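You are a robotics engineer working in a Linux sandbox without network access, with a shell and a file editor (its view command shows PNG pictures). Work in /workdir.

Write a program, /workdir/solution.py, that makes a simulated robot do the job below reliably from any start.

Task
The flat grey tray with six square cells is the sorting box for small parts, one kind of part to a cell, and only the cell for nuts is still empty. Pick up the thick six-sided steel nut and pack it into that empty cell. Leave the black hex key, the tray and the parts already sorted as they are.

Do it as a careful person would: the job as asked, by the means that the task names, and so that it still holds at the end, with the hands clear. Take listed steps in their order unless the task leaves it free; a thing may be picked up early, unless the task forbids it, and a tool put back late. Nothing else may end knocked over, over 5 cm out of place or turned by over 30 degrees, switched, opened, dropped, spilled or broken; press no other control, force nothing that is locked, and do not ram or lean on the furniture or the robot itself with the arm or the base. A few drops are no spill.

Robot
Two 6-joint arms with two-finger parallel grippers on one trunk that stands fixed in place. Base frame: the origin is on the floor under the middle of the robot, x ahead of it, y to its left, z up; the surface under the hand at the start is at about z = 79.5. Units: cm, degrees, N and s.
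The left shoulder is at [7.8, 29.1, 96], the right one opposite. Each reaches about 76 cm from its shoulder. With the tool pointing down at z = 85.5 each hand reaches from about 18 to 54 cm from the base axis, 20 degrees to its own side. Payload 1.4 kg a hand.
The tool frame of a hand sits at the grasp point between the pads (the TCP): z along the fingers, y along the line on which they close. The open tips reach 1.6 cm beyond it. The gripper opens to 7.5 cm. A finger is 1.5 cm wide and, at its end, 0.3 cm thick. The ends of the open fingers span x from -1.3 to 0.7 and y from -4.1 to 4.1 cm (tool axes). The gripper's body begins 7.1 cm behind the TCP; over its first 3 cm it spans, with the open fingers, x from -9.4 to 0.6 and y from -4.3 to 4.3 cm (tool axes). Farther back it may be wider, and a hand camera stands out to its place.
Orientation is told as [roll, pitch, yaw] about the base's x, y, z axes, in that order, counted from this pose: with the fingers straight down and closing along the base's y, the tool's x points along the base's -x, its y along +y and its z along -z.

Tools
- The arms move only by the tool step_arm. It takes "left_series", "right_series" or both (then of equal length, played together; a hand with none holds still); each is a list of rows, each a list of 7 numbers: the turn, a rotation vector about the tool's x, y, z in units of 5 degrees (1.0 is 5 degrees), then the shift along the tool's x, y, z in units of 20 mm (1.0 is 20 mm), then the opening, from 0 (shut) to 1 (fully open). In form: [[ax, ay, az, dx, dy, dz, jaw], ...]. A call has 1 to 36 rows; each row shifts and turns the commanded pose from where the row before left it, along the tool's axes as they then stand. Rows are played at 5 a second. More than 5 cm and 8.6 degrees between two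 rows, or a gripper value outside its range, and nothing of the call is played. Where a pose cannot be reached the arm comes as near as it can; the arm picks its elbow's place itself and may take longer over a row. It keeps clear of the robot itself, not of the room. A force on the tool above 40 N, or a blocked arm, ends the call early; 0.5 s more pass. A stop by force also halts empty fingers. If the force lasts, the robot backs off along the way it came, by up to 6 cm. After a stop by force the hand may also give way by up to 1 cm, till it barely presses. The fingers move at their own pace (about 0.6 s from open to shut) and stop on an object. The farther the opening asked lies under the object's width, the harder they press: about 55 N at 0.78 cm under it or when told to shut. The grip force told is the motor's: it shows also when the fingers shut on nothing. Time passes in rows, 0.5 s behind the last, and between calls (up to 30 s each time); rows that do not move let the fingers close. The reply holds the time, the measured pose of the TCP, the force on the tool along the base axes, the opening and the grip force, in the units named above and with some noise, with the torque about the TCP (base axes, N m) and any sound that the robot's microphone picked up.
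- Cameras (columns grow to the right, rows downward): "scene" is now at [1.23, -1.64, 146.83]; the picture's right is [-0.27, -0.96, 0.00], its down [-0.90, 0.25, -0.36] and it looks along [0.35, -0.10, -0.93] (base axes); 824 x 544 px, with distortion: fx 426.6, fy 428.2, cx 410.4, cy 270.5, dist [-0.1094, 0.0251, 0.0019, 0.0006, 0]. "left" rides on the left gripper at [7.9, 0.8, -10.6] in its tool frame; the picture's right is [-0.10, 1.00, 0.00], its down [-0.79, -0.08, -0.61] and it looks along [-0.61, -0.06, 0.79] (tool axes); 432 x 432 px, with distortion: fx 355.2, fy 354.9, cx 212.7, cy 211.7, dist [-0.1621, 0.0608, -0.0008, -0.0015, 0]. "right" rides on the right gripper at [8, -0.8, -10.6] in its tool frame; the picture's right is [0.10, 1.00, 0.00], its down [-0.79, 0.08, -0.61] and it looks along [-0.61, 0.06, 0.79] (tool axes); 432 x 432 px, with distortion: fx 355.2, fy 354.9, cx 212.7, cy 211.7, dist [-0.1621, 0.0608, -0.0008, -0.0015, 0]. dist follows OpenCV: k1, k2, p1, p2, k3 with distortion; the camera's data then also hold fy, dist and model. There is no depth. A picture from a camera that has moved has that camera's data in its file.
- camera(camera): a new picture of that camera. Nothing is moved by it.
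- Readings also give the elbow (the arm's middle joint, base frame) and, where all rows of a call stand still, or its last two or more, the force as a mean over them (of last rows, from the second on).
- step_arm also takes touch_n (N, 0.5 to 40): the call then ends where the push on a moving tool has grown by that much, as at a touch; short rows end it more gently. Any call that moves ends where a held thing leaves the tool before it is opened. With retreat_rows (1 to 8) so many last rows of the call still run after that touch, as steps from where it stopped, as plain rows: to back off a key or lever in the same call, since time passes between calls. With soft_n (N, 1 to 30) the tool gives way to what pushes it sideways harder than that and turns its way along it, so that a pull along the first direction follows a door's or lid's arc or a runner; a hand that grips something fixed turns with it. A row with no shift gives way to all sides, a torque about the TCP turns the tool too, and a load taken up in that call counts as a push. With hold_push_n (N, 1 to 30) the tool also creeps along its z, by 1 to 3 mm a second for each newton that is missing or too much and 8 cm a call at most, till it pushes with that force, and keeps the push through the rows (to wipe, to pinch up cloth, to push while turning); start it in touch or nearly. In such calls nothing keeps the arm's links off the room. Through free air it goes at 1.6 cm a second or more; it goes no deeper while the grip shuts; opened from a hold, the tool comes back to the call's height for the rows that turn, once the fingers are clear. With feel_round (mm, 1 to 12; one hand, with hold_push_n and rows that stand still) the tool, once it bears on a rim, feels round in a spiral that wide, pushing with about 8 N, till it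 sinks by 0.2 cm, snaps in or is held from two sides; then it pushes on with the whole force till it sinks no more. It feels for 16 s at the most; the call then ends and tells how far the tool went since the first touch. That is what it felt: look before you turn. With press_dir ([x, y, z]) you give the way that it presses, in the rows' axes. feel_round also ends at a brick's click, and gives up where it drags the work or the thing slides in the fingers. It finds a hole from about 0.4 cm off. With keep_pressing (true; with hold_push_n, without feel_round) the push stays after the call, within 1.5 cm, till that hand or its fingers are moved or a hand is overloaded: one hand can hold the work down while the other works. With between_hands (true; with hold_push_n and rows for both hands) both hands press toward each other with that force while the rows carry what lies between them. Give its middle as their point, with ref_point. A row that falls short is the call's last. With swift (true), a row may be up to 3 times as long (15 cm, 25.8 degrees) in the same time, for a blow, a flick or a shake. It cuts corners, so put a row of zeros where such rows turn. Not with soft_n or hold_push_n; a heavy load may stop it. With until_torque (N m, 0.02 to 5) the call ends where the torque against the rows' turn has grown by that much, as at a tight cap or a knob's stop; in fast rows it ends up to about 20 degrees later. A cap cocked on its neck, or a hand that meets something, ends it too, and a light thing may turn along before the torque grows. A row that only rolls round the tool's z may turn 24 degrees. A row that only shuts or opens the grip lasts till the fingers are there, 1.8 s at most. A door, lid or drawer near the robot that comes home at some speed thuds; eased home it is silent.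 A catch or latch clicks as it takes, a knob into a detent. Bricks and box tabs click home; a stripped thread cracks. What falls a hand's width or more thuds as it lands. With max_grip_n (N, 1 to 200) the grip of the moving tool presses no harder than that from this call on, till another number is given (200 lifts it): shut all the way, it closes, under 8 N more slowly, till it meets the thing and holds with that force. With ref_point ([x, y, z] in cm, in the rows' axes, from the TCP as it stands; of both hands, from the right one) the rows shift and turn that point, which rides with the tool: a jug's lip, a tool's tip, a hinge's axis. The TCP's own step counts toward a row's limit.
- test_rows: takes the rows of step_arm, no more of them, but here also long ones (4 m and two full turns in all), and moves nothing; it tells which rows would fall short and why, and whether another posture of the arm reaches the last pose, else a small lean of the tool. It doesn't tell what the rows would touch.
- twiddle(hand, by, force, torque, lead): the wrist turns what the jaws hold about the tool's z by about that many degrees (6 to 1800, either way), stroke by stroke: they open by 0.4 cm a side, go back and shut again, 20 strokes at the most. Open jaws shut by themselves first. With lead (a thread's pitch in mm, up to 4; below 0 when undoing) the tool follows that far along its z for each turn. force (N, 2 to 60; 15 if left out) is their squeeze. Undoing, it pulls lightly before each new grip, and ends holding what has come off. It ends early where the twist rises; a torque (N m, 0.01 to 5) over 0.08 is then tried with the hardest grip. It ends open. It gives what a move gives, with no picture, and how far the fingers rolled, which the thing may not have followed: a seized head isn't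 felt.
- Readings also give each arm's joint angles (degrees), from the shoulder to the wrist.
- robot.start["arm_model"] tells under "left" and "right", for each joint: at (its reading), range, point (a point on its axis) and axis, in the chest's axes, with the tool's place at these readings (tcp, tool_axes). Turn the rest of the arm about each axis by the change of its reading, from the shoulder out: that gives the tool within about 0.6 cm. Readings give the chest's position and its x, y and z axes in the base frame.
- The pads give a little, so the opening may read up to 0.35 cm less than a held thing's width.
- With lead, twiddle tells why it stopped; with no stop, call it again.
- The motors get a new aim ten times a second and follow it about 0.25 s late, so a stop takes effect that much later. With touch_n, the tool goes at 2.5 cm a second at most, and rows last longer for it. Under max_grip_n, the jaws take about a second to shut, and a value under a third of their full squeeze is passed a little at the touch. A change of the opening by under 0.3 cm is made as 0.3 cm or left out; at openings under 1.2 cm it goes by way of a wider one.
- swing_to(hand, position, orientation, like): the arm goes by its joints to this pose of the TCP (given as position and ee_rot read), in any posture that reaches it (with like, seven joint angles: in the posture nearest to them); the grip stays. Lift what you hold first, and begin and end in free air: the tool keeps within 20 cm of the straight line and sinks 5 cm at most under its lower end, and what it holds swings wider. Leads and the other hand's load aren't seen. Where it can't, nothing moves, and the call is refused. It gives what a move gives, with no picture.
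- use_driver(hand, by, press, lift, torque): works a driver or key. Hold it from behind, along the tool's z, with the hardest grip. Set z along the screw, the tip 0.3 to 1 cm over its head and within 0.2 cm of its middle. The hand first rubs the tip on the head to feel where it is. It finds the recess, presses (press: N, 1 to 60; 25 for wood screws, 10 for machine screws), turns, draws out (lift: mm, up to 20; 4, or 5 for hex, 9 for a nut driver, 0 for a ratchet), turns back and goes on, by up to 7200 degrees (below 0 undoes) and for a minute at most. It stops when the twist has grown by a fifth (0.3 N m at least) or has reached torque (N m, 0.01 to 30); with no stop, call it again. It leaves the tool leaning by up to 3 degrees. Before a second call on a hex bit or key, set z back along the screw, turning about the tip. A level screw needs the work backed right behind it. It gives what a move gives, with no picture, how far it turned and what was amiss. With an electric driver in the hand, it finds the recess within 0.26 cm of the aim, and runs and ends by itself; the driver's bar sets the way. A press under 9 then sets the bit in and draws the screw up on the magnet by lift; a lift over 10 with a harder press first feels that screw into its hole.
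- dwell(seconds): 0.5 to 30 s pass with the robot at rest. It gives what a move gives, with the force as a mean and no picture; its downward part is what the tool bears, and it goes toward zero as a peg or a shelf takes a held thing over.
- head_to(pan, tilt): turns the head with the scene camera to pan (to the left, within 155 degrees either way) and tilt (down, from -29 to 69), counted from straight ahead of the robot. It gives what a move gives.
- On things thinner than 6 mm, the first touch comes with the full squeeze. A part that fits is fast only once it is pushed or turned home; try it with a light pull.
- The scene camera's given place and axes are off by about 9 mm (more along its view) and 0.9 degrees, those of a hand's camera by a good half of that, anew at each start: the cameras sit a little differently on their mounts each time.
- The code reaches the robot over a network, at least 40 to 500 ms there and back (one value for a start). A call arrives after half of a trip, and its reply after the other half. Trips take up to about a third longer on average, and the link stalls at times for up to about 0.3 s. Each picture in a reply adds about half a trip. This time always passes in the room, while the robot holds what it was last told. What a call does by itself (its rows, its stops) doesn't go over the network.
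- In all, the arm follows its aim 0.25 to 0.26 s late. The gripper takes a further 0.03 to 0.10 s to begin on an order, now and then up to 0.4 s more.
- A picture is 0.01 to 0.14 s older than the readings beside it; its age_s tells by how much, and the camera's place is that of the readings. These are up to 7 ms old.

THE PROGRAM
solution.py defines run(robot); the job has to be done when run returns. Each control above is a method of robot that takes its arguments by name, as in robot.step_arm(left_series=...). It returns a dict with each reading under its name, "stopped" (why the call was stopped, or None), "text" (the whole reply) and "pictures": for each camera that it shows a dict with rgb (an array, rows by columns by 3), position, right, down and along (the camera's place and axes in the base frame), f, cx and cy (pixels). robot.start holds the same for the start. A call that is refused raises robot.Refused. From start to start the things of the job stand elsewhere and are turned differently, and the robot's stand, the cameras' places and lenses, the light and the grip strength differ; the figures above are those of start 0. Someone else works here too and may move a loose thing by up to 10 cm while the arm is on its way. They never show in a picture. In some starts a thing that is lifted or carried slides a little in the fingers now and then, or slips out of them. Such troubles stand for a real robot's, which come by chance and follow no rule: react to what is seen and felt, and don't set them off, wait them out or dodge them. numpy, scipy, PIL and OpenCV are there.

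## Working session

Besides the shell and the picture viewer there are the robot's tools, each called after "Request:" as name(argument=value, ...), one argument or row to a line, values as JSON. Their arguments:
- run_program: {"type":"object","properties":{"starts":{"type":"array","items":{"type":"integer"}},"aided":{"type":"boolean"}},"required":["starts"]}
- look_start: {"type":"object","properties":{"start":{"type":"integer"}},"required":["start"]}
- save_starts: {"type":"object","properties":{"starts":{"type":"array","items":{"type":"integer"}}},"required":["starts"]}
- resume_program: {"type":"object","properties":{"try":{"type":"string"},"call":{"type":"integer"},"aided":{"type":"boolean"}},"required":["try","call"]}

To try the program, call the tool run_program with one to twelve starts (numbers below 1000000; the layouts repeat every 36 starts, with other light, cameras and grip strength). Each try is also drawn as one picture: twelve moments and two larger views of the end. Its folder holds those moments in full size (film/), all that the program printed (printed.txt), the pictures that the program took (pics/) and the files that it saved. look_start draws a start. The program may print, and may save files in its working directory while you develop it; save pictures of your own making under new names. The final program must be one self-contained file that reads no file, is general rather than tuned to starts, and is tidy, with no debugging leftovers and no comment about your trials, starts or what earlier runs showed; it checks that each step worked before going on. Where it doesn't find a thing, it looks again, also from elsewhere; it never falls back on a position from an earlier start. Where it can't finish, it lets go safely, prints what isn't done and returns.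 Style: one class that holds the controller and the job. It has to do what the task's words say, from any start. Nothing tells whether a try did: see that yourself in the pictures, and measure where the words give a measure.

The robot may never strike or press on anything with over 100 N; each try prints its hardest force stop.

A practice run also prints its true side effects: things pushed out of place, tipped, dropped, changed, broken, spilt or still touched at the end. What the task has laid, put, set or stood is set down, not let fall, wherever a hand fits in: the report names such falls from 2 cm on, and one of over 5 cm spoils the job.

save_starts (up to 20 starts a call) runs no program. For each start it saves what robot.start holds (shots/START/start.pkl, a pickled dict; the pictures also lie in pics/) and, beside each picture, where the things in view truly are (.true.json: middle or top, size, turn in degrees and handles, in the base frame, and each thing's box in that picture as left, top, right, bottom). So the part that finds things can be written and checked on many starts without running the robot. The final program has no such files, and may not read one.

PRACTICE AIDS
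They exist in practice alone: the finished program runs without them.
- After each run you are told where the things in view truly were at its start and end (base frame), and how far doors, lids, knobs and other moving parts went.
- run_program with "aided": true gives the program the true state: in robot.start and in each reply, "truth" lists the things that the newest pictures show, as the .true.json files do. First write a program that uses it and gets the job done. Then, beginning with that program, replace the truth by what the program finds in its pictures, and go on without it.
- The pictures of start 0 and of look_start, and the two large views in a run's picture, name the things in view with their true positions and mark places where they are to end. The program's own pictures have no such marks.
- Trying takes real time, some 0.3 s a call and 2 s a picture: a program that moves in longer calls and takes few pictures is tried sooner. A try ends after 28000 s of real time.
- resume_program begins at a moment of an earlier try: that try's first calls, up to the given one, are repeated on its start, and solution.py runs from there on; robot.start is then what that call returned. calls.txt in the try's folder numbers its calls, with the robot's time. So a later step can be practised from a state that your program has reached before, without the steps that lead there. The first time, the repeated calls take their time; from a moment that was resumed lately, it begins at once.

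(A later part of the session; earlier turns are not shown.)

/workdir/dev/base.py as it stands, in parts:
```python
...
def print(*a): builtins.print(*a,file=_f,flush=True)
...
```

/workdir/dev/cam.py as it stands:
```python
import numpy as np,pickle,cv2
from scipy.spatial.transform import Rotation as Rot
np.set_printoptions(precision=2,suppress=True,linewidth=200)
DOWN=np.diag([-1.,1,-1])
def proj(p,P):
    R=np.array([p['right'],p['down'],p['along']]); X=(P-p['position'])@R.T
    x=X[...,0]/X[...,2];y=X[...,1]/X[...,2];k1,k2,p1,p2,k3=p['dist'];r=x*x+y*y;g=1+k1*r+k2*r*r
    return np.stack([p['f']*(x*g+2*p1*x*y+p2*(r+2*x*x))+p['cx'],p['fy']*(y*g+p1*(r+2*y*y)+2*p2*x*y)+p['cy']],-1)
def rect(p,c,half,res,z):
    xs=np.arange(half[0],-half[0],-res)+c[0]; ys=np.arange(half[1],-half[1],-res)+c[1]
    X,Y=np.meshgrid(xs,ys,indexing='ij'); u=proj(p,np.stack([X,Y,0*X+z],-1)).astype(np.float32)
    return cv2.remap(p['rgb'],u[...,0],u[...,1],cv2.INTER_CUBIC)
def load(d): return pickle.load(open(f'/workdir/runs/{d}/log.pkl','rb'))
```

View /tmp/a.png

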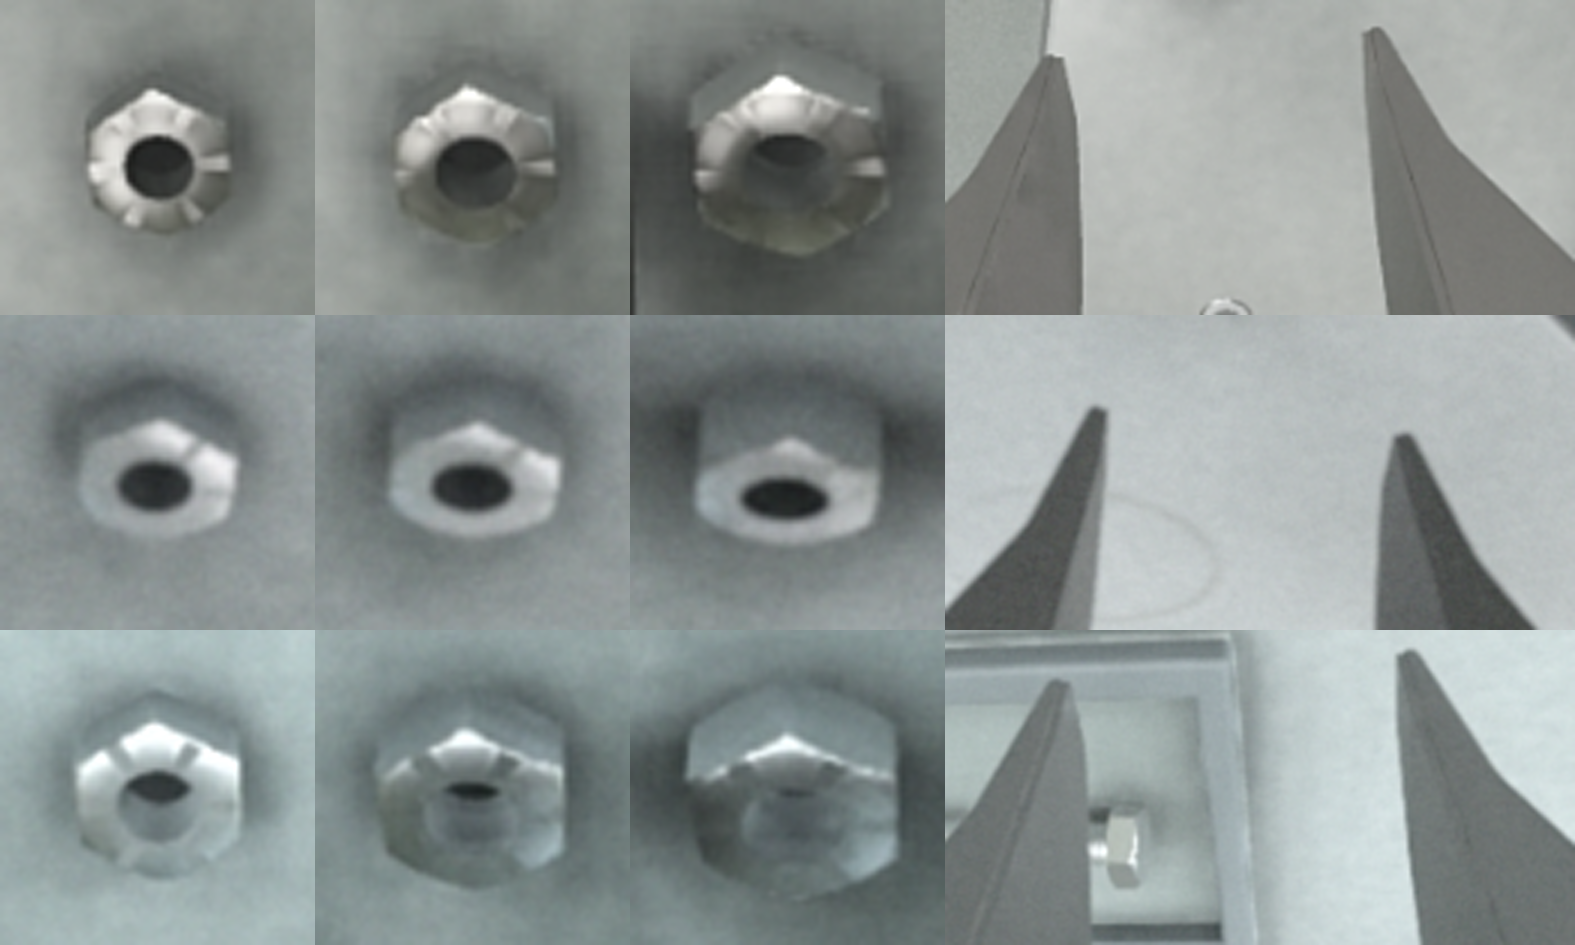

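```bash
cd /workdir/dev; python3 - <<'E'
from cam import *
out=[]
for h in('left','right'):
    ap=[];ims=[]
    for i in range(40):
        s=pickle.load(open(f'/workdir/shots/{i}/start.pkl','rb'));p=s['pictures'][h]
        g=cv2.GaussianBlur(p['rgb'].mean(2).astype(np.float32),(0,0),0.7)
        bg=np.percentile(g[150:260,140:290],80); m=(g<0.62*bg).astype(np.uint8)
        m=cv2.morphologyEx(m,cv2.MORPH_OPEN,np.ones((3,3)))
        n,lab=cv2.connectedComponents(m); a=[]
        for (u,v) in((90,280),(340,270)):
            c=(lab==lab[v,u]); c[:140]=0; c[:,:70]=0;c[:,360:]=0
            if u<200:c[:,200:]=0
            else:c[:,:200]=0
            ys,xs=np.nonzero(c); t=ys.min(); a.append((xs[ys<t+2].mean(),t))
        if min(a[0][1],a[1][1])>142 and 180<a[1][0]-a[0][0]<210: ap.append(a);ims.append(g/bg)
    ap=np.array(ap);m=np.median(ap,0);print(h,len(ap),ap.mean(0).ravel(),ap.std(0).ravel(),(ap[:,1]-ap[:,0]).std(0))
    m=ap.mean(0)
    sg=1 if h=='left' else -1
    al=np.array([-0.609,-0.06*sg,0.791]);ri=np.array([-0.098*sg,0.995,0]);dn=np.cross(al,ri)
    P=dict(p,position=np.array([7.95,0.8*sg,-10.63]),right=ri,down=dn,along=al)
    for k,y in enumerate((-3.75,3.75)):
        A=np.median([cv2.warpAffine(im,np.float32([[1,0,m[k,0]-a[k,0]],[0,1,m[k,1]-a[k,1]]]),(432,432)) for im,a in zip(ims,ap)],0)
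        Z,X=np.meshgrid(np.arange(2.5,-4,-0.0125),np.arange(-2.5,2.5,0.0125),indexing='ij')
        u=proj(P,np.stack([X,0*X+y,Z],-1)).astype(np.float32)
        r=cv2.remap(A,u[...,0],u[...,1],cv2.INTER_CUBIC); r=cv2.cvtColor((255*np.clip(r,0,1)**0.7).astype(np.uint8),cv2.COLOR_GRAY2BGR)
        for v in range(-2,3): r[:,int((v+2.5)*80)]=(0,0,255) if v==0 else (0,160,0)
        for v in (1.6,1,0,-1,-2,-3): r[int((2.5-v)*80)]=(0,0,255) if v in(0,1.6) else (0,160,0)
        out.append(r)
cv2.imwrite('/tmp/a.png',np.hstack(out))
E
```

```text
left 29 [115.3  178.48 308.56 162.72] [5.8  7.72 8.52 7.84] [7.43 1.65]
right 22 [112.63 164.23 306.02 180.41] [7.18 7.94 8.43 7.21] [8.15 1.4 ]
```

View /tmp/a.png

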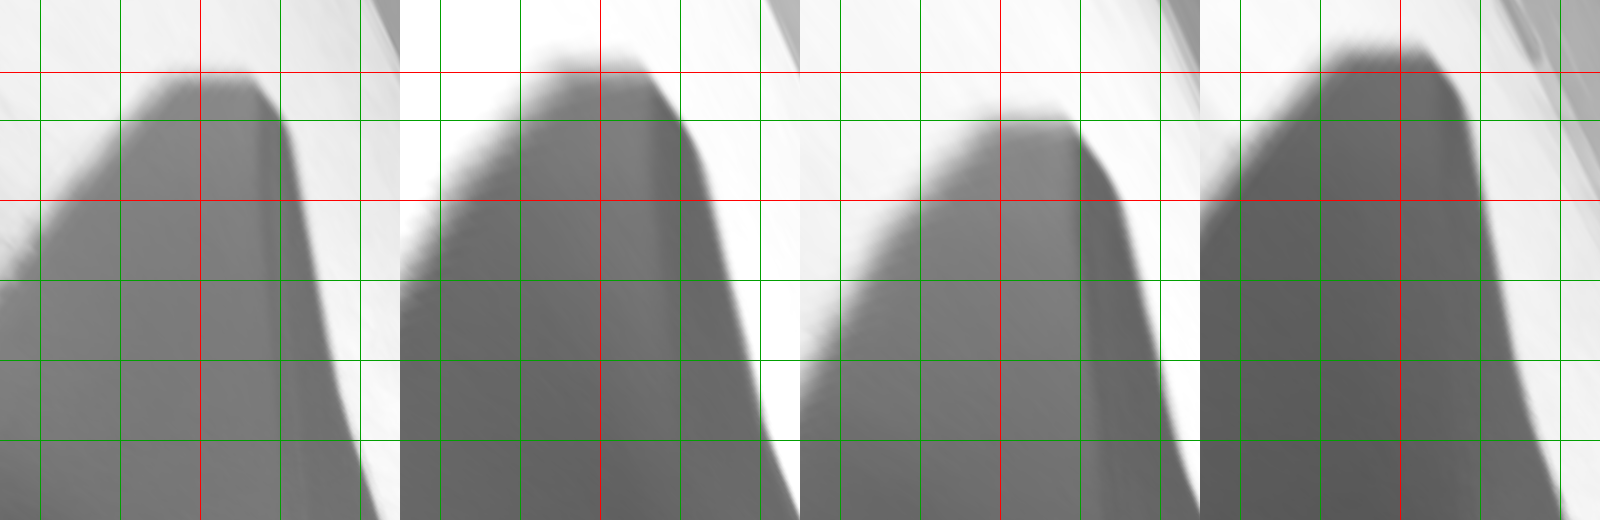

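```bash
cd /workdir/dev; cat > head.py <<'E'
"""Pack the loose steel nut into the empty cell of the six-cell sorting tray.

The head camera finds the tray, its empty cell and the nut. The hand camera then
measures nut and cell against the fingertips that it sees in the same picture, and
heights are found by touch. Lengths are in cm, angles in degrees, base frame.
"""
import cv2
import numpy as np
from scipy import ndimage
from scipy.spatial.transform import Rotation

BENCH_Z = 79.5
NUT_RADIUS, NUT_BORE, NUT_HEIGHT = 0.92, 0.41, 0.8
TRAY_HALF = (10.0, 14.5)
TRAY_HEIGHT, TRAY_FLOOR, CELL_HALF = 1.2, 0.35, 4.3
CELLS = np.array([(a, b) for a in (-4.75, 4.75) for b in (-9.3, 0.0, 9.3)])

TOOL_DOWN = np.diag([-1.0, 1.0, -1.0])
PINCH = np.array([0.1, 0.0, 1.3])
E
cat > vision.py <<'E'
    # ------------------------------------------------------------------ camera geometry

    @staticmethod
    def spin(degrees):
        """Matrix of a turn in the horizontal plane."""
        c, s = np.cos(np.radians(degrees)), np.sin(np.radians(degrees))
        return np.array([[c, -s], [s, c]])

    @staticmethod
    def project(view, points):
        """Pixel columns and rows of points; far outside the picture if not in view."""
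        axes = np.array([view["right"], view["down"], view["along"]], np.float32)
        local = (points - view["position"]).astype(np.float32) @ axes.T
        depth = np.maximum(local[..., 2], 1e-3)
        x, y = np.clip(local[..., 0] / depth, -3, 3), np.clip(local[..., 1] / depth, -3, 3)
        k1, k2, p1, p2, k3 = (float(k) for k in view.get("dist", [0] * 5))
        r = np.minimum(x * x + y * y, 2.0)
        gain = 1 + r * (k1 + r * (k2 + r * k3))
        u = x * gain + 2 * p1 * x * y + p2 * (r + 2 * x * x)
        v = y * gain + 2 * p2 * x * y + p1 * (r + 2 * y * y)
        return view["f"] * u + view["cx"], view.get("fy", view["f"]) * v + view["cy"]

    def plan_view(self, view, centre, half, step, z, yaw=0.0):
        """The plane at height z as seen from above: log colour, and each pixel's place."""
        ticks = [np.arange(-round(h / step), round(h / step) + 1) * step for h in half]
        places = np.stack(np.meshgrid(*ticks, indexing="ij"), -1) @ self.spin(yaw).T + centre
        u, v = self.project(view, np.dstack([places, np.full(places.shape[:2], z)]))
        image = cv2.remap(view["rgb"], u.astype(np.float32), v.astype(np.float32), cv2.INTER_CUBIC)
        return np.log(image.astype(np.float32) + 8), places

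    # ------------------------------------------------------------------ head camera

    def find_tray(self, view, centre=(58.0, 0.0), half=(42.0, 56.0)):
        """Match the grid of walls. Gives the score, the middle and the yaw."""
        def match(middle, reach, step, yaws):
            image, places = self.plan_view(view, middle, reach, step, BENCH_Z + TRAY_HEIGHT - 0.2)
            grey = image.mean(2)
            size = 2 * round(1.1 / step) + 1
            lines = np.minimum(ndimage.grey_closing(grey, size) - grey, 0.22)
            ticks = np.arange(-round(19 / step), round(19 / step) + 1) * step
            grid = np.stack(np.meshgrid(ticks, ticks, indexing="ij"), -1)
            best = (-1.0, None, None)
            for yaw in yaws:
                local = grid @ self.spin(yaw)
                outside = (np.abs(local) - TRAY_HALF).max(-1)
                in_cell = (CELL_HALF - np.abs(local[..., None, :] - CELLS).max(-1)).max(-1)
                walls = np.clip(0.5 - np.maximum(outside, in_cell) / step, 0, 1)
                used = (outside < 1.5) & (in_cell < 1.5)
                kernel = ((walls - walls[used].mean()) * used).astype(np.float32)
                mean_of = (used / used.sum()).astype(np.float32)
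                spread = cv2.filter2D(lines ** 2, -1, mean_of) - cv2.filter2D(lines, -1, mean_of) ** 2
                score = cv2.filter2D(lines, -1, kernel) / np.sqrt(
                    np.maximum(spread, 1e-3) * used.sum() * (kernel ** 2).sum())
                rim = round(15 / step)
                score, inner = score[rim:-rim, rim:-rim], places[rim:-rim, rim:-rim]
                at = np.unravel_index(score.argmax(), score.shape)
                if score[at] > best[0]:
                    best = (float(score[at]), inner[at], float(yaw))
            return best

        _, middle, yaw = match(centre, half, 0.4, np.arange(-90, 90, 3))
        return match(middle, (20.0, 20.0), 0.2, yaw + np.arange(-2, 2.1, 0.5))

    def cell_fill(self, view, middle, yaw):
        """How much a cell's floor differs from a bare floor."""
        image, _ = self.plan_view(view, middle, (2.4, 2.8), 0.15, BENCH_Z + TRAY_FLOOR + 0.3, yaw)
        image = cv2.GaussianBlur(image, (0, 0), 1.0)
        return float(np.percentile(np.abs(image - np.median(image, (0, 1))).max(2), 97))

    def find_small_parts(self, view, centre=(48.0, 0.0), half=(26.0, 42.0)):
        """Nut-sized spots of high contrast on an even ground: (score, place), best first."""
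        step = 0.15
        image, places = self.plan_view(view, centre, half, step, BENCH_Z + NUT_HEIGHT * 0.7)
        grey = cv2.GaussianBlur(image.mean(2), (0, 0), 0.7)
        ticks = np.arange(-20, 21) * step
        offset = ticks[:, None] + 1j * ticks[None, :]
        radius = np.abs(offset)

        def mean_over(values, mask):
            return cv2.filter2D(values, -1, (mask / mask.sum()).astype(np.float32))

        def spread_over(values, mask):
            return np.sqrt(np.maximum(mean_over(values ** 2, mask) - mean_over(values, mask) ** 2, 0))

        grey -= grey.mean()
        body = (radius > 0.45) & (radius < 0.8)
        gleam = mean_over(grey, body) - 0.5 * (
            mean_over(grey, radius < 0.3) + mean_over(grey, (radius > 1.05) & (radius < 1.4)))
        contrast = spread_over(grey, radius < 1.0)
        sectors = [(radius > 1.6) & (radius < 2.3) & (np.abs(np.angle(offset / 1j ** (k / 2))) < np.pi / 4)
                   for k in range(8)]
        clutter = np.sort([spread_over(grey, sector) for sector in sectors], 0)
        ground = mean_over(grey, (radius > 1.6) & (radius < 2.3))
        dark = np.maximum(ground - mean_over(grey, radius < 1.0) - 0.1, 0)
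        score = contrast + gleam - 2 * clutter[4] - 0.5 * clutter[7] - 2 * dark
        peaks = np.argwhere((score == ndimage.maximum_filter(score, 15)) & (score > 0.02))
        return sorted(((float(score[i, j]), places[i, j]) for i, j in peaks), key=lambda p: -p[0])

    # ------------------------------------------------------------------ hand camera

    @staticmethod
    def edge_field(view, blur):
        """Edge direction as a doubled angle (two channels), its length levelling off at 1."""
        grey = cv2.GaussianBlur(np.log(view["rgb"].mean(2, dtype=np.float32) + 8), (0, 0), 0.9)
        slope = cv2.Sobel(grey, cv2.CV_32F, 1, 0) + 1j * cv2.Sobel(grey, cv2.CV_32F, 0, 1)
        size = np.abs(slope) + 1e-6
        knee = max(0.12, 4 * float(np.median(size)))
        field = -(slope / size) ** 2 * size / (size + knee)
        field = np.dstack([field.real, field.imag]).astype(np.float32)
        return cv2.GaussianBlur(field, (0, 0), blur) if blur else field

    def edge_scores(self, view, field, model, guesses):
        """How well the model's edges lie on the picture's, for each row of parameters."""
        scores = []
        for part in np.array_split(guesses, len(guesses) // 2000 + 1):
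            points, tangents, weights = model(part)
            u, v = self.project(view, points)
            du, dv = self.project(view, points + 0.05 * tangents)
            du, dv = du - u, dv - v
            seen = cv2.remap(field, u.astype(np.float32), v.astype(np.float32), cv2.INTER_LINEAR)
            along = (seen[..., 0] * (du * du - dv * dv) + seen[..., 1] * 2 * du * dv) / (du * du + dv * dv + 1e-9)
            scores.append((along * weights).sum(1) / np.broadcast_to(weights, along.shape).sum(1))
        return np.concatenate(scores)

    def fit_edges(self, view, model, ranges, scatter, doubt, blur, seeds=3):
        """Fit an edge model: a grid search over ranges, then shrinking random searches.

        scatter is the first size of the random search and doubt the cost of each
        parameter's square. Gives the score and the parameters.
        """
        fields = [self.edge_field(view, b) for b in (blur, blur / 2, 0)]
        grid = np.stack(np.meshgrid(*ranges, indexing="ij"), -1).reshape(-1, len(ranges))
        rough = self.edge_scores(view, fields[0], model, grid) - grid ** 2 @ doubt
        found = []
        for _ in range(seeds):
            best, size = grid[rough.argmax()], np.array(scatter, float)
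            rough[np.abs((grid - best) / (2.5 * size)).max(1) < 1] = -np.inf
            for field in [fields[0]] * 2 + [fields[1]] * 4 + [fields[2]] * 4:
                guesses = best + size * self.random.standard_normal((40 * len(size), len(size)))
                scores = self.edge_scores(view, field, model, guesses) - guesses ** 2 @ doubt
                elite = guesses[np.argsort(-scores)[:4 * len(size)]]
                best, size = elite.mean(0), 0.4 * size + 0.7 * elite.std(0)
            found.append((float(scores.max()), best))
        return max(found, key=lambda f: f[0])

    @staticmethod
    def sample_edges(edges, count):
        """Points along straight edges, and the edges' directions there."""
        edges = np.array(edges, float)
        spans = edges[:, 1] - edges[:, 0]
        points = edges[:, None, 0] + (np.arange(count)[:, None] + 0.5) / count * spans[:, None]
        return points.reshape(-1, 3), np.repeat(spans / np.linalg.norm(spans, axis=1)[:, None], count, 0)

    def fit_fingers(self, view, tcp, axes, opening):
        """How far the fingertips appear from where they belong, in tool axes."""
        outline = np.array([(-2.0, 0, -0.35), (-1.3, 0, 0.55), (-0.4, 0, 1.6), (0.65, 0, 1.6),
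                            (0.66, 0.25, 1.6), (0.68, 0.47, 0.55), (0.7, 0.7, -0.5)]) + (0, opening / 2, 0)
        edges = [pair for side in (outline, outline * (1, -1, 1)) for pair in zip(side, side[1:])]
        points, tangents = self.sample_edges(edges, 4)
        points, tangents = tcp + points @ axes.T, tangents @ axes.T
        camera_axes = np.array([view["right"], view["down"], view["along"]])

        def model(shifts):
            return points + (shifts @ camera_axes)[:, None], tangents, np.ones(len(points))

        across = np.arange(-1.3, 1.31, 0.1)
        score, shift = self.fit_edges(view, model, (across, across, np.arange(-1.2, 1.21, 0.3)),
                                      (0.08, 0.08, 0.25), (0.01, 0.01, 0.01), 1.5, seeds=2)
        return score, shift @ camera_axes @ axes

    def fit_nut(self, view, near, reach, ground):
        """Fit a hexagon nut lying on the ground. Gives the score, its middle and a corner's yaw."""
        turns = np.radians(np.arange(7) * 60.0)
        foot = np.c_[NUT_RADIUS * np.cos(turns), NUT_RADIUS * np.sin(turns), np.zeros(7)]
        top = foot + (0, 0, NUT_HEIGHT - 0.04)
        turns = np.radians(np.arange(19) * 20.0)
        bore = np.c_[NUT_BORE * np.cos(turns), NUT_BORE * np.sin(turns), np.full(19, NUT_HEIGHT)]
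        parts = [self.sample_edges(list(zip(top, top[1:])), 4), self.sample_edges(list(zip(bore, bore[1:])), 1),
                 self.sample_edges(list(zip(foot, foot[1:])), 3), self.sample_edges(list(zip(foot[:6], top)), 3)]
        points, tangents = (np.vstack(column) for column in zip(*parts))
        middle = np.array([*near, ground])
        sight = view["position"] - middle
        slant = np.linalg.norm(sight[:2]) / np.linalg.norm(sight)

        def model(guesses):
            turn = Rotation.from_euler("z", guesses[:, 3:], degrees=True).as_matrix().transpose(0, 2, 1)
            facing = np.cos(np.radians(guesses[:, 3:] + 30 + 60 * np.arange(6)) - np.arctan2(sight[1], sight[0])) > 0
            outline = facing != np.roll(facing, 1, 1)
            weights = np.hstack([np.ones((len(guesses), 42)), 0.7 * slant * np.repeat(facing, 3, 1),
                                 slant * np.repeat(outline, 3, 1)])
            shifts = guesses[:, 2:3] * sight / np.linalg.norm(sight)
            shifts[:, :2] += guesses[:, :2]
            return middle + shifts[:, None] + points @ turn, tangents @ turn, weights

        across = np.arange(-reach, reach + 0.01, 0.12)
        score, best = self.fit_edges(view, model, (across, across, [0.0], np.arange(-30, 30, 15.0)),
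                                     (0.08, 0.08, 0.5, 8.0), (0, 0, 0.01, 0), 1.2, seeds=5)
        return score, middle[:2] + best[:2], float(best[3])

    def fit_cell(self, view, pivot, tray, yaw, cell):
        """Fit the walls in and round a cell, allowing for a tilt of the hand about the pivot.

        Gives the score and the middle of the cell's floor.
        """
        eye = (view["position"][:2] - tray) @ self.spin(yaw)
        edges = []
        for middle, half, outward in [(c, (CELL_HALF, CELL_HALF), -1) for c in CELLS] + [((0, 0), TRAY_HALF, 1)]:
            for normal in np.array([(1, 0), (0, 1), (-1, 0), (0, -1)]):
                ends = [middle + (normal + sign * normal[::-1]) * half for sign in (-1, 1)]
                heights = [TRAY_HEIGHT]
                if outward * normal @ (eye - ends[0]) > 0:
                    heights.append(0.0 if outward > 0 else TRAY_FLOOR)
                stops = np.linspace(*ends, 4 if outward > 0 else 2)
                edges += [((*a, z), (*b, z)) for z in heights for a, b in zip(stops, stops[1:])]
        points, tangents = self.sample_edges(edges, 7)
        turn = Rotation.from_euler("z", yaw, degrees=True).as_matrix()
        origin = np.array([*tray, BENCH_Z]) - pivot
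        close = np.abs(points[:, :2] - cell).max(1) < 10
        points, tangents = points[close] @ turn.T + origin, tangents[close] @ turn.T
        floor = turn @ (*cell, TRAY_FLOOR) + origin

        def model(guesses):
            tilt = Rotation.from_rotvec(guesses[:, 3:], degrees=True).as_matrix().transpose(0, 2, 1)
            return pivot + guesses[:, None, :3] + points @ tilt, tangents @ tilt, np.ones(len(points))

        across, tilts = np.arange(-3.2, 3.3, 0.4), [-3.5, 0.0, 3.5]
        score, best = self.fit_edges(view, model, (across, across, [0.0], tilts, tilts, tilts),
                                     (0.3, 0.3, 0.35, 2.0, 2.0, 2.0), (0, 0, 0.01, 1e-4, 1e-4, 1e-4), 3.0)
        self.dbg = best
        return score, pivot + best[:3] + Rotation.from_rotvec(best[3:], degrees=True).apply(floor)
E
cat > vis.py <<'E'
exec(open('/workdir/dev/head.py').read()+'\nclass V:\n    random=np.random.default_rng(0)\n'+open('/workdir/dev/vision.py').read())
import pickle,json,time
np.set_printoptions(precision=2,suppress=True,linewidth=200)
v=V()
def load(d): return pickle.load(open(f'/workdir/runs/{d}/log.pkl','rb'))
def pose(r,h): return np.array(r[h+'_position']),Rotation.from_euler('xyz',r[h+'_ee_rot'],degrees=True).as_matrix()@TOOL_DOWN
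def shot(i):
    s=pickle.load(open(f'/workdir/shots/{i}/start.pkl','rb'));th={}
    for c in('scene','left','right'):
        for t in json.load(open(f'/workdir/shots/{i}/pics/000_{c}.true.json'))['things']: th.setdefault(t['name'],t)
    return s,th
E
cat > t1.py <<'E'
from vis import *
for i in range(40):
    s,th=shot(i);p=s['pictures']['scene'];t0=time.time()
    sc,m,y=v.find_tray(p);t1=time.time()
    w=np.array(th['middle front tray well']['top'][:2])+[4.7,0];n=np.array(th['nut']['centre'][:2])
    c=v.find_small_parts(p);t2=time.time()
    k=[j for j,(a,b) in enumerate(c) if np.linalg.norm(b-n)<3]
    oth=[(round(a,2),b.round(0).tolist()) for j,(a,b) in enumerate(c) if j not in k[:1]][:2]
    print(i,'tray %.2f'%sc,m-w,y,'| nut',(k[0],round(c[k[0]][0],2),c[k[0]][1]-n) if k else None,oth)
print(t1-t0,t2-t1)
E
python3 t1.py | sed 's/array//'
```

```text
0 tray 0.43 [-2.2 -1. ] 0.5 | nut (0, 0.65, ([-1.05, -0.45])) [(0.41, [52.0, 20.0]), (0.39, [74.0, -16.0])]
1 tray 0.37 [-0.5 -2.2] -1.0 | nut (0, 0.52, ([ 0.25, -1.25])) [(0.35, [22.0, 38.0]), (0.26, [40.0, -16.0])]
2 tray 0.41 [ 0. -1.] 0.5 | nut (0, 0.75, ([ 0.2 , -0.65])) [(0.47, [43.0, -30.0]), (0.35, [39.0, 13.0])]
3 tray 0.38 [0.  0.2] 0.0 | nut (0, 0.78, ([0.65, 0.8 ])) [(0.27, [42.0, -3.0]), (0.26, [46.0, -8.0])]
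4 tray 0.42 [-0.6  0.4] 0.5 | nut (0, 0.63, ([-0.4,  1. ])) [(0.4, [57.0, -12.0]), (0.3, [41.0, 14.0])]
5 tray 0.27 [-1.9 15.2] -90.5 | nut (0, 0.87, ([2.4, 1.7])) [(0.48, [74.0, 32.0]), (0.46, [22.0, 31.0])]
6 tray 0.34 [ 2.4 -1.7] -0.5 | nut None [(0.65, [54.0, 5.0]), (0.32, [42.0, -24.0])]
7 tray 0.41 [-0.6  1.7] -0.5 | nut (0, 0.57, ([0.4 , 1.85])) [(0.25, [37.0, 38.0]), (0.24, [54.0, -20.0])]
8 tray 0.30 [4.2 0.7] 1.5 | nut (0, 0.81, ([-0.3,  1.1])) [(0.32, [51.0, 21.0]), (0.3, [46.0, 33.0])]
9 tray 0.21 [-11.6 -30.6] 0.0 | nut (0, 0.99, ([-0.15, -1.35])) [(0.31, [41.0, -29.0]), (0.3, [39.0, 21.0])]
10 tray 0.46 [-0.2  0.4] 0.0 | nut (5, 0.2, ([0.7 , 1.15])) [(0.36, [46.0, -5.0]), (0.27, [34.0, -5.0])]
11 tray 0.36 [-2.   0.1] -1.0 | nut (0, 0.54, ([-0.9,  0.6])) [(0.47, [70.0, 1.0]), (0.46, [49.0, 8.0])]
12 tray 0.34 [5.2 4.6] -89.0 | nut (3, 0.45, ([1.15, 0.5 ])) [(0.66, [22.0, 16.0]), (0.56, [38.0, 38.0])]
13 tray 0.40 [-0.6  9.3] 0.0 | nut (0, 0.51, ([0.25, 0.4 ])) [(0.28, [43.0, 34.0]), (0.24, [71.0, -10.0])]
14 tray 0.33 [-0.6  1.2] 0.5 | nut (7, 0.16, ([-0.05,  1.45])) [(0.33, [37.0, -18.0]), (0.24, [40.0, 12.0])]
15 tray 0.32 [-11.6   8.6] 0.0 | nut (0, 0.68, ([-1.1 ,  0.05])) [(0.43, [58.0, 24.0]), (0.4, [51.0, 18.0])]
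16 tray 0.30 [5.8 4.1] -89.5 | nut (0, 0.66, ([1.9, 0.3])) [(0.59, [58.0, 35.0]), (0.38, [42.0, 29.0])]
17 tray 0.39 [1.2 0.2] 0.5 | nut (0, 0.58, ([1.85, 0.8 ])) [(0.35, [41.0, -10.0]), (0.33, [36.0, 11.0])]
18 tray 0.30 [0.6 9.3] 0.5 | nut (0, 0.75, ([1.35, 0.3 ])) [(0.39, [22.0, -9.0]), (0.37, [54.0, -17.0])]
19 tray 0.25 [0.3 0.4] -0.5 | nut (0, 0.85, ([0.65, 1.  ])) [(0.38, [59.0, 33.0]), (0.37, [48.0, 3.0])]
20 tray 0.35 [4.3 2.4] 89.0 | nut (0, 0.74, ([ 0.6 , -1.15])) [(0.29, [51.0, 20.0]), (0.28, [65.0, 42.0])]
21 tray 0.51 [-1.3 -0.6] 0.0 | nut (0, 0.69, ([-0.55,  0.05])) [(0.36, [56.0, 19.0]), (0.35, [53.0, 21.0])]
22 tray 0.49 [ 0.1 -1. ] 0.5 | nut (0, 0.6, ([ 0.6 , -0.45])) [(0.37, [42.0, -14.0]), (0.32, [50.0, -6.0])]
23 tray 0.44 [-2.   1.6] 0.0 | nut (0, 0.61, ([-1.25,  2.1 ])) [(0.33, [54.0, 17.0]), (0.29, [39.0, -21.0])]
24 tray 0.44 [ 0.4 -0.2] 0.5 | nut (0, 0.6, ([1.15, 0.3 ])) [(0.28, [41.0, 18.0]), (0.27, [74.0, 41.0])]
25 tray 0.33 [5.2 4. ] -90.0 | nut (0, 0.9, ([ 1.35, -0.05])) [(0.51, [68.0, -3.0]), (0.4, [63.0, 36.0])]
26 tray 0.45 [3.3 3.8] -91.0 | nut (0, 0.68, ([-0.1, -0.1])) [(0.26, [22.0, -4.0]), (0.24, [44.0, 24.0])]
27 tray 0.32 [-12.3  37. ] 0.0 | nut (0, 0.71, ([-0.5, -0.2])) [(0.32, [34.0, -3.0]), (0.26, [46.0, 7.0])]
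28 tray 0.43 [ 1.4 -0.8] -1.0 | nut (0, 0.94, ([1.35, 0.45])) [(0.34, [55.0, 25.0]), (0.34, [46.0, -26.0])]
29 tray 0.30 [-13.9 -35. ] -0.5 | nut (0, 0.77, ([-0.8,  0.8])) [(0.38, [55.0, 21.0]), (0.35, [33.0, -3.0])]
30 tray 0.54 [ 0.4 -0.1] -0.5 | nut (0, 0.65, ([0.25, 0.45])) [(0.3, [55.0, -16.0]), (0.26, [40.0, -26.0])]
31 tray 0.40 [-1.4 -2.2] 0.0 | nut (0, 0.5, ([ 0.15, -1.25])) [(0.3, [41.0, -16.0]), (0.23, [55.0, 15.0])]
32 tray 0.33 [-1.1  1.4] -1.0 | nut (0, 0.55, ([-0.1,  1.9])) [(0.46, [50.0, 8.0]), (0.34, [67.0, 11.0])]
33 tray 0.25 [-22.7 -30.2] 0.0 | nut (0, 0.81, ([0.8, 0.4])) [(0.42, [42.0, -5.0]), (0.36, [55.0, 24.0])]
34 tray 0.30 [-1.2 -1. ] -1.0 | nut (0, 0.78, ([-0.1, -0.8])) [(0.45, [51.0, 22.0]), (0.31, [48.0, -6.0])]
35 tray 0.31 [ 2.6 -1.1] -0.5 | nut (0, 0.68, ([ 2.35, -0.15])) [(0.34, [22.0, 39.0]), (0.34, [45.0, -17.0])]
36 tray 0.36 [ 1. -2.] -2.0 | nut (0, 0.53, ([ 1.35, -1.05])) [(0.36, [54.0, 21.0]), (0.32, [39.0, 18.0])]
37 tray 0.26 [-7.1 14.8] -91.0 | nut (0, 1.09, ([2.05, 1.45])) [(0.48, [22.0, 26.0]), (0.37, [56.0, 35.0])]
38 tray 0.51 [-2.2 -2.4] 0.0 | nut (0, 0.58, ([-1.3 , -1.55])) [(0.31, [43.0, 30.0]), (0.3, [40.0, 15.0])]
39 tray 0.58 [0.  0.8] -0.5 | nut (0, 0.64, ([0.8 , 1.25])) [(0.33, [42.0, 39.0]), (0.23, [54.0, 26.0])]
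0.8570418357849121 0.18798589706420898
```

```bash
cd /workdir/dev; cat > t2.py <<'E'
from vis import *
rows=[]
def draw(im,view,P,c):
    u,w=v.project(view,np.array(P))
    for a,b in zip(u.ravel(),w.ravel()):
        if abs(a)<2000 and abs(b)<2000: cv2.circle(im,(int(round(a)),int(round(b))),1,c,-1)
for d in('006_start0','006_start8','006_start25'):
    L=load(d);T={t['name']:t for t in L[0]['reply']['truth']};nut=np.array(T['nut']['centre']);w=np.array(T['middle front tray well']['top'])
    p=L[0]['pic'];sc,m,y=v.find_tray(p);print(d,sc,m-w[:2]-[4.7,0],y,[round(v.cell_fill(p,m+v.spin(y)@c,y),2) for c in CELLS],[(round(a,2),b-nut[:2]) for a,b in v.find_small_parts(p)[:3]])
    p=L[-1]['pic'];print('  end',[round(v.cell_fill(p,m+v.spin(y)@c,y),2) for c in CELLS],[(round(a,2),b-w[:2]) for a,b in v.find_small_parts(p)[:3]])
    sh=None
    for l in L:
        h=l['cam']
        if h=='scene': continue
        tcp,R=pose(l['read'],h);p=dict(l['pic'])
        if l['tag'] in('n10','n5','n2','n0'):
            t0=time.time();s,shift=v.fit_fingers(p,tcp,R,l['read'][h+'_width']);t1=time.time()
            if sh is None: sh=shift
            p['position']=p['position']-R@sh
            s2,xy,yaw=v.fit_nut(p,nut[:2]+[1,-1],4.5,BENCH_Z);t2=time.time()
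            print('  ',l['tag'],'fing %.2f'%s,shift,'nut %.2f'%s2,xy-nut[:2],'%.1f'%((yaw-T['nut']['yaw']+30)%60-30),'%.1f %.1f'%(t1-t0,t2-t1))
        if l['tag'] in('w3','up','w0'):
            p['position']=p['position']-R@sh;t0=time.time()
            s,c=v.fit_cell(p,tcp+R@PINCH,w[:2]+[4.7+1,-1],0,CELLS[1])
            print('  ',l['tag'],'cell %.2f'%s,c-w,v.dbg,'%.1f'%(time.time()-t0))
E
python3 t2.py | sed 's/array//g'
```

```text
006_start0 0.4731566332570385 [-1.6 -1.2] 0.5 [0.45, 0.04, 0.47, 0.49, 0.75, 0.46] [(0.74, ([-0.6 , -0.75])), (0.37, ([ -1.95, -21.45])), (0.26, ([14.7,  9.3]))]
  end [0.45, 0.32, 0.49, 0.49, 0.74, 0.45] [(0.77, ([-1.2 , -0.05])), (0.36, ([-17.85, -23.75])), (0.29, ([-1.2 ,  6.85]))]
   n10 fing 0.84 [ 0.03 -0.23  0.34] nut 0.72 [-0.27 -0.6 ] -27.6 0.1 0.2
   n5 fing 0.83 [ 0.06 -0.22  0.37] nut 0.59 [-0.24 -0.45] -28.0 0.0 0.2
   n2 fing 0.83 [ 0.06 -0.22  0.34] nut 0.58 [-0.2  -0.46] -0.5 0.0 0.2
   n0 fing 0.70 [ 0.04 -0.23  0.36] nut 0.42 [-0.19 -0.26] -10.7 0.0 0.2
   w3 cell 0.40 [-0.08 -0.15  0.08] [-1.07  0.94 -0.02 -1.07 -0.66 -0.43] 0.2
   w0 cell 0.34 [-0.06 -0.18 -0.04] [-1.01  0.86 -0.15 -1.78 -0.63 -0.5 ] 0.2
   up cell 0.42 [-0.03 -0.36  0.09] [-1.21  0.73 -0.05 -0.72 -2.   -0.2 ] 0.2
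006_start8 0.6206032374956456 [-0.6  0.9] -0.5 [0.51, 0.04, 0.46, 0.44, 0.84, 0.41] [(0.57, ([0.15, 1.25])), (0.26, ([-20.4, -12.4])), (0.21, ([  2.25, -15.7 ]))]
  end [0.5, 0.31, 0.44, 0.43, 0.83, 0.39] [(0.33, ([0.1 , 0.65])), (0.28, ([-42.2,   1.4])), (0.22, ([-1.25,  0.95]))]
   n10 fing 0.80 [-1.32  0.22  0.34] nut 0.62 [-0.35 -0.43] 4.8 0.0 0.2
   n5 fing 0.81 [-1.04  0.21  0.5 ] nut 0.67 [-0.23 -0.25] -1.1 0.0 0.2
   n2 fing 0.79 [-1.1   0.18  0.5 ] nut 0.69 [-0.19 -0.23] -1.5 0.1 0.2
   n0 fing 0.76 [-1.05  0.21  0.47] nut 0.67 [-0.34 -0.24] -1.9 0.0 0.2
   w3 cell 0.40 [-0.18 -0.15 -0.56] [-1.    0.96 -0.56 -0.91  1.61 -1.15] 0.2
   w0 cell 0.38 [ 0.58  1.49 -0.27] [-0.23  2.62 -0.19 -2.74  7.32 -4.01] 0.2
   up cell 0.32 [-0.2   0.   -0.57] [-0.95  1.07 -0.59 -0.45  1.6  -0.45] 0.2
006_start25 0.6188621896680969 [ 0.6 -0.8] 0.5 [0.46, 0.04, 0.47, 0.43, 0.84, 0.44] [(0.6, ([ 1.2 , -0.35])), (0.31, ([10.65, -7.55])), (0.28, ([ -9.  , -31.85]))]
  end [0.46, 0.38, 0.46, 0.42, 0.84, 0.45] [(0.92, ([1.3 , 0.75])), (0.31, ([1.15, 7.05])), (0.3, ([-18.5 , -17.25]))]
   n10 fing 0.71 [ 0.73  0.12 -0.29] nut 0.51 [ 1.9  -0.43] -4.6 0.0 0.2
   n5 fing 0.77 [ 0.54  0.07 -0.57] nut 0.60 [-0.44 -0.12] -4.5 0.0 0.2
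   n2 fing 0.78 [ 0.55  0.09 -0.56] nut 0.46 [ 0.49 -0.49] -3.5 0.0 0.2
   n0 fing 0.73 [ 0.55  0.07 -0.47] nut 0.46 [ 0.34 -0.51] -3.2 0.0 0.2
   w3 cell 0.33 [ 0.76 -0.74  0.36] [-0.43  0.26  0.17  1.75 -4.77 -2.88] 0.2
   w0 cell 0.30 [ 1.77 -1.02  0.03] [ 0.65 -0.13 -0.09  3.77 -6.35  0.4 ] 0.2
   up cell 0.29 [ 1.43 -0.47 -0.  ] [ 0.03  0.19 -0.08  2.7  -3.43 -1.6 ] 0.2
```

```bash
cd /workdir/dev; cat > t3.py <<'E'
from vis import *
out=[]
for d,tag in(('006_start0','n10'),('006_start0','n5'),('006_start0','n0'),('006_start25','n5'),('006_start8','n10')):
    L=load(d);T={t['name']:t for t in L[0]['reply']['truth']};nut=np.array(T['nut']['centre'])
    l=[l for l in L if l['tag']==tag][0];h=l['cam'];p=dict(l['pic']);tcp,R=pose(l['read'],h)
    s,shift=v.fit_fingers(p,tcp,R,l['read'][h+'_width']);p['position']=p['position']-R@shift
    s2,xy,yaw=v.fit_nut(p,nut[:2],2,BENCH_Z)
    u,w=v.project(p,np.array([*xy,80.0]));u=int(u);w=int(w);K=5;r=32
    im=cv2.resize(p['rgb'][w-r:w+r,u-r:u+r,::-1],None,fx=K,fy=K,interpolation=cv2.INTER_CUBIC)
    f=v.edge_field(p,0)[w-r:w+r,u-r:u+r];m=np.hypot(f[...,0],f[...,1]);a=np.arctan2(f[...,1],f[...,0])
    fi=cv2.cvtColor(np.dstack([(a+np.pi)/2/np.pi*179,0*a+255,m*255]).astype(np.uint8),cv2.COLOR_HSV2BGR);fi=cv2.resize(fi,None,fx=K,fy=K,interpolation=cv2.INTER_NEAREST)
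    im2=im.copy()
    for z in(79.5,80.26):
        t=np.radians(yaw+60*np.arange(7));a,b=v.project(p,np.c_[xy[0]+.92*np.cos(t),xy[1]+.92*np.sin(t),0*t+z])
        cv2.polylines(im2,[np.c_[(a-u+r+.5)*K,(b-w+r+.5)*K].astype(np.int32)],0,(0,0,255) if z>80 else (0,255,0))
    out.append(np.vstack([im,im2,fi]))
cv2.imwrite('/tmp/a.png',np.hstack(out))
E
python3 t3.py
```

```text
(no output)
```

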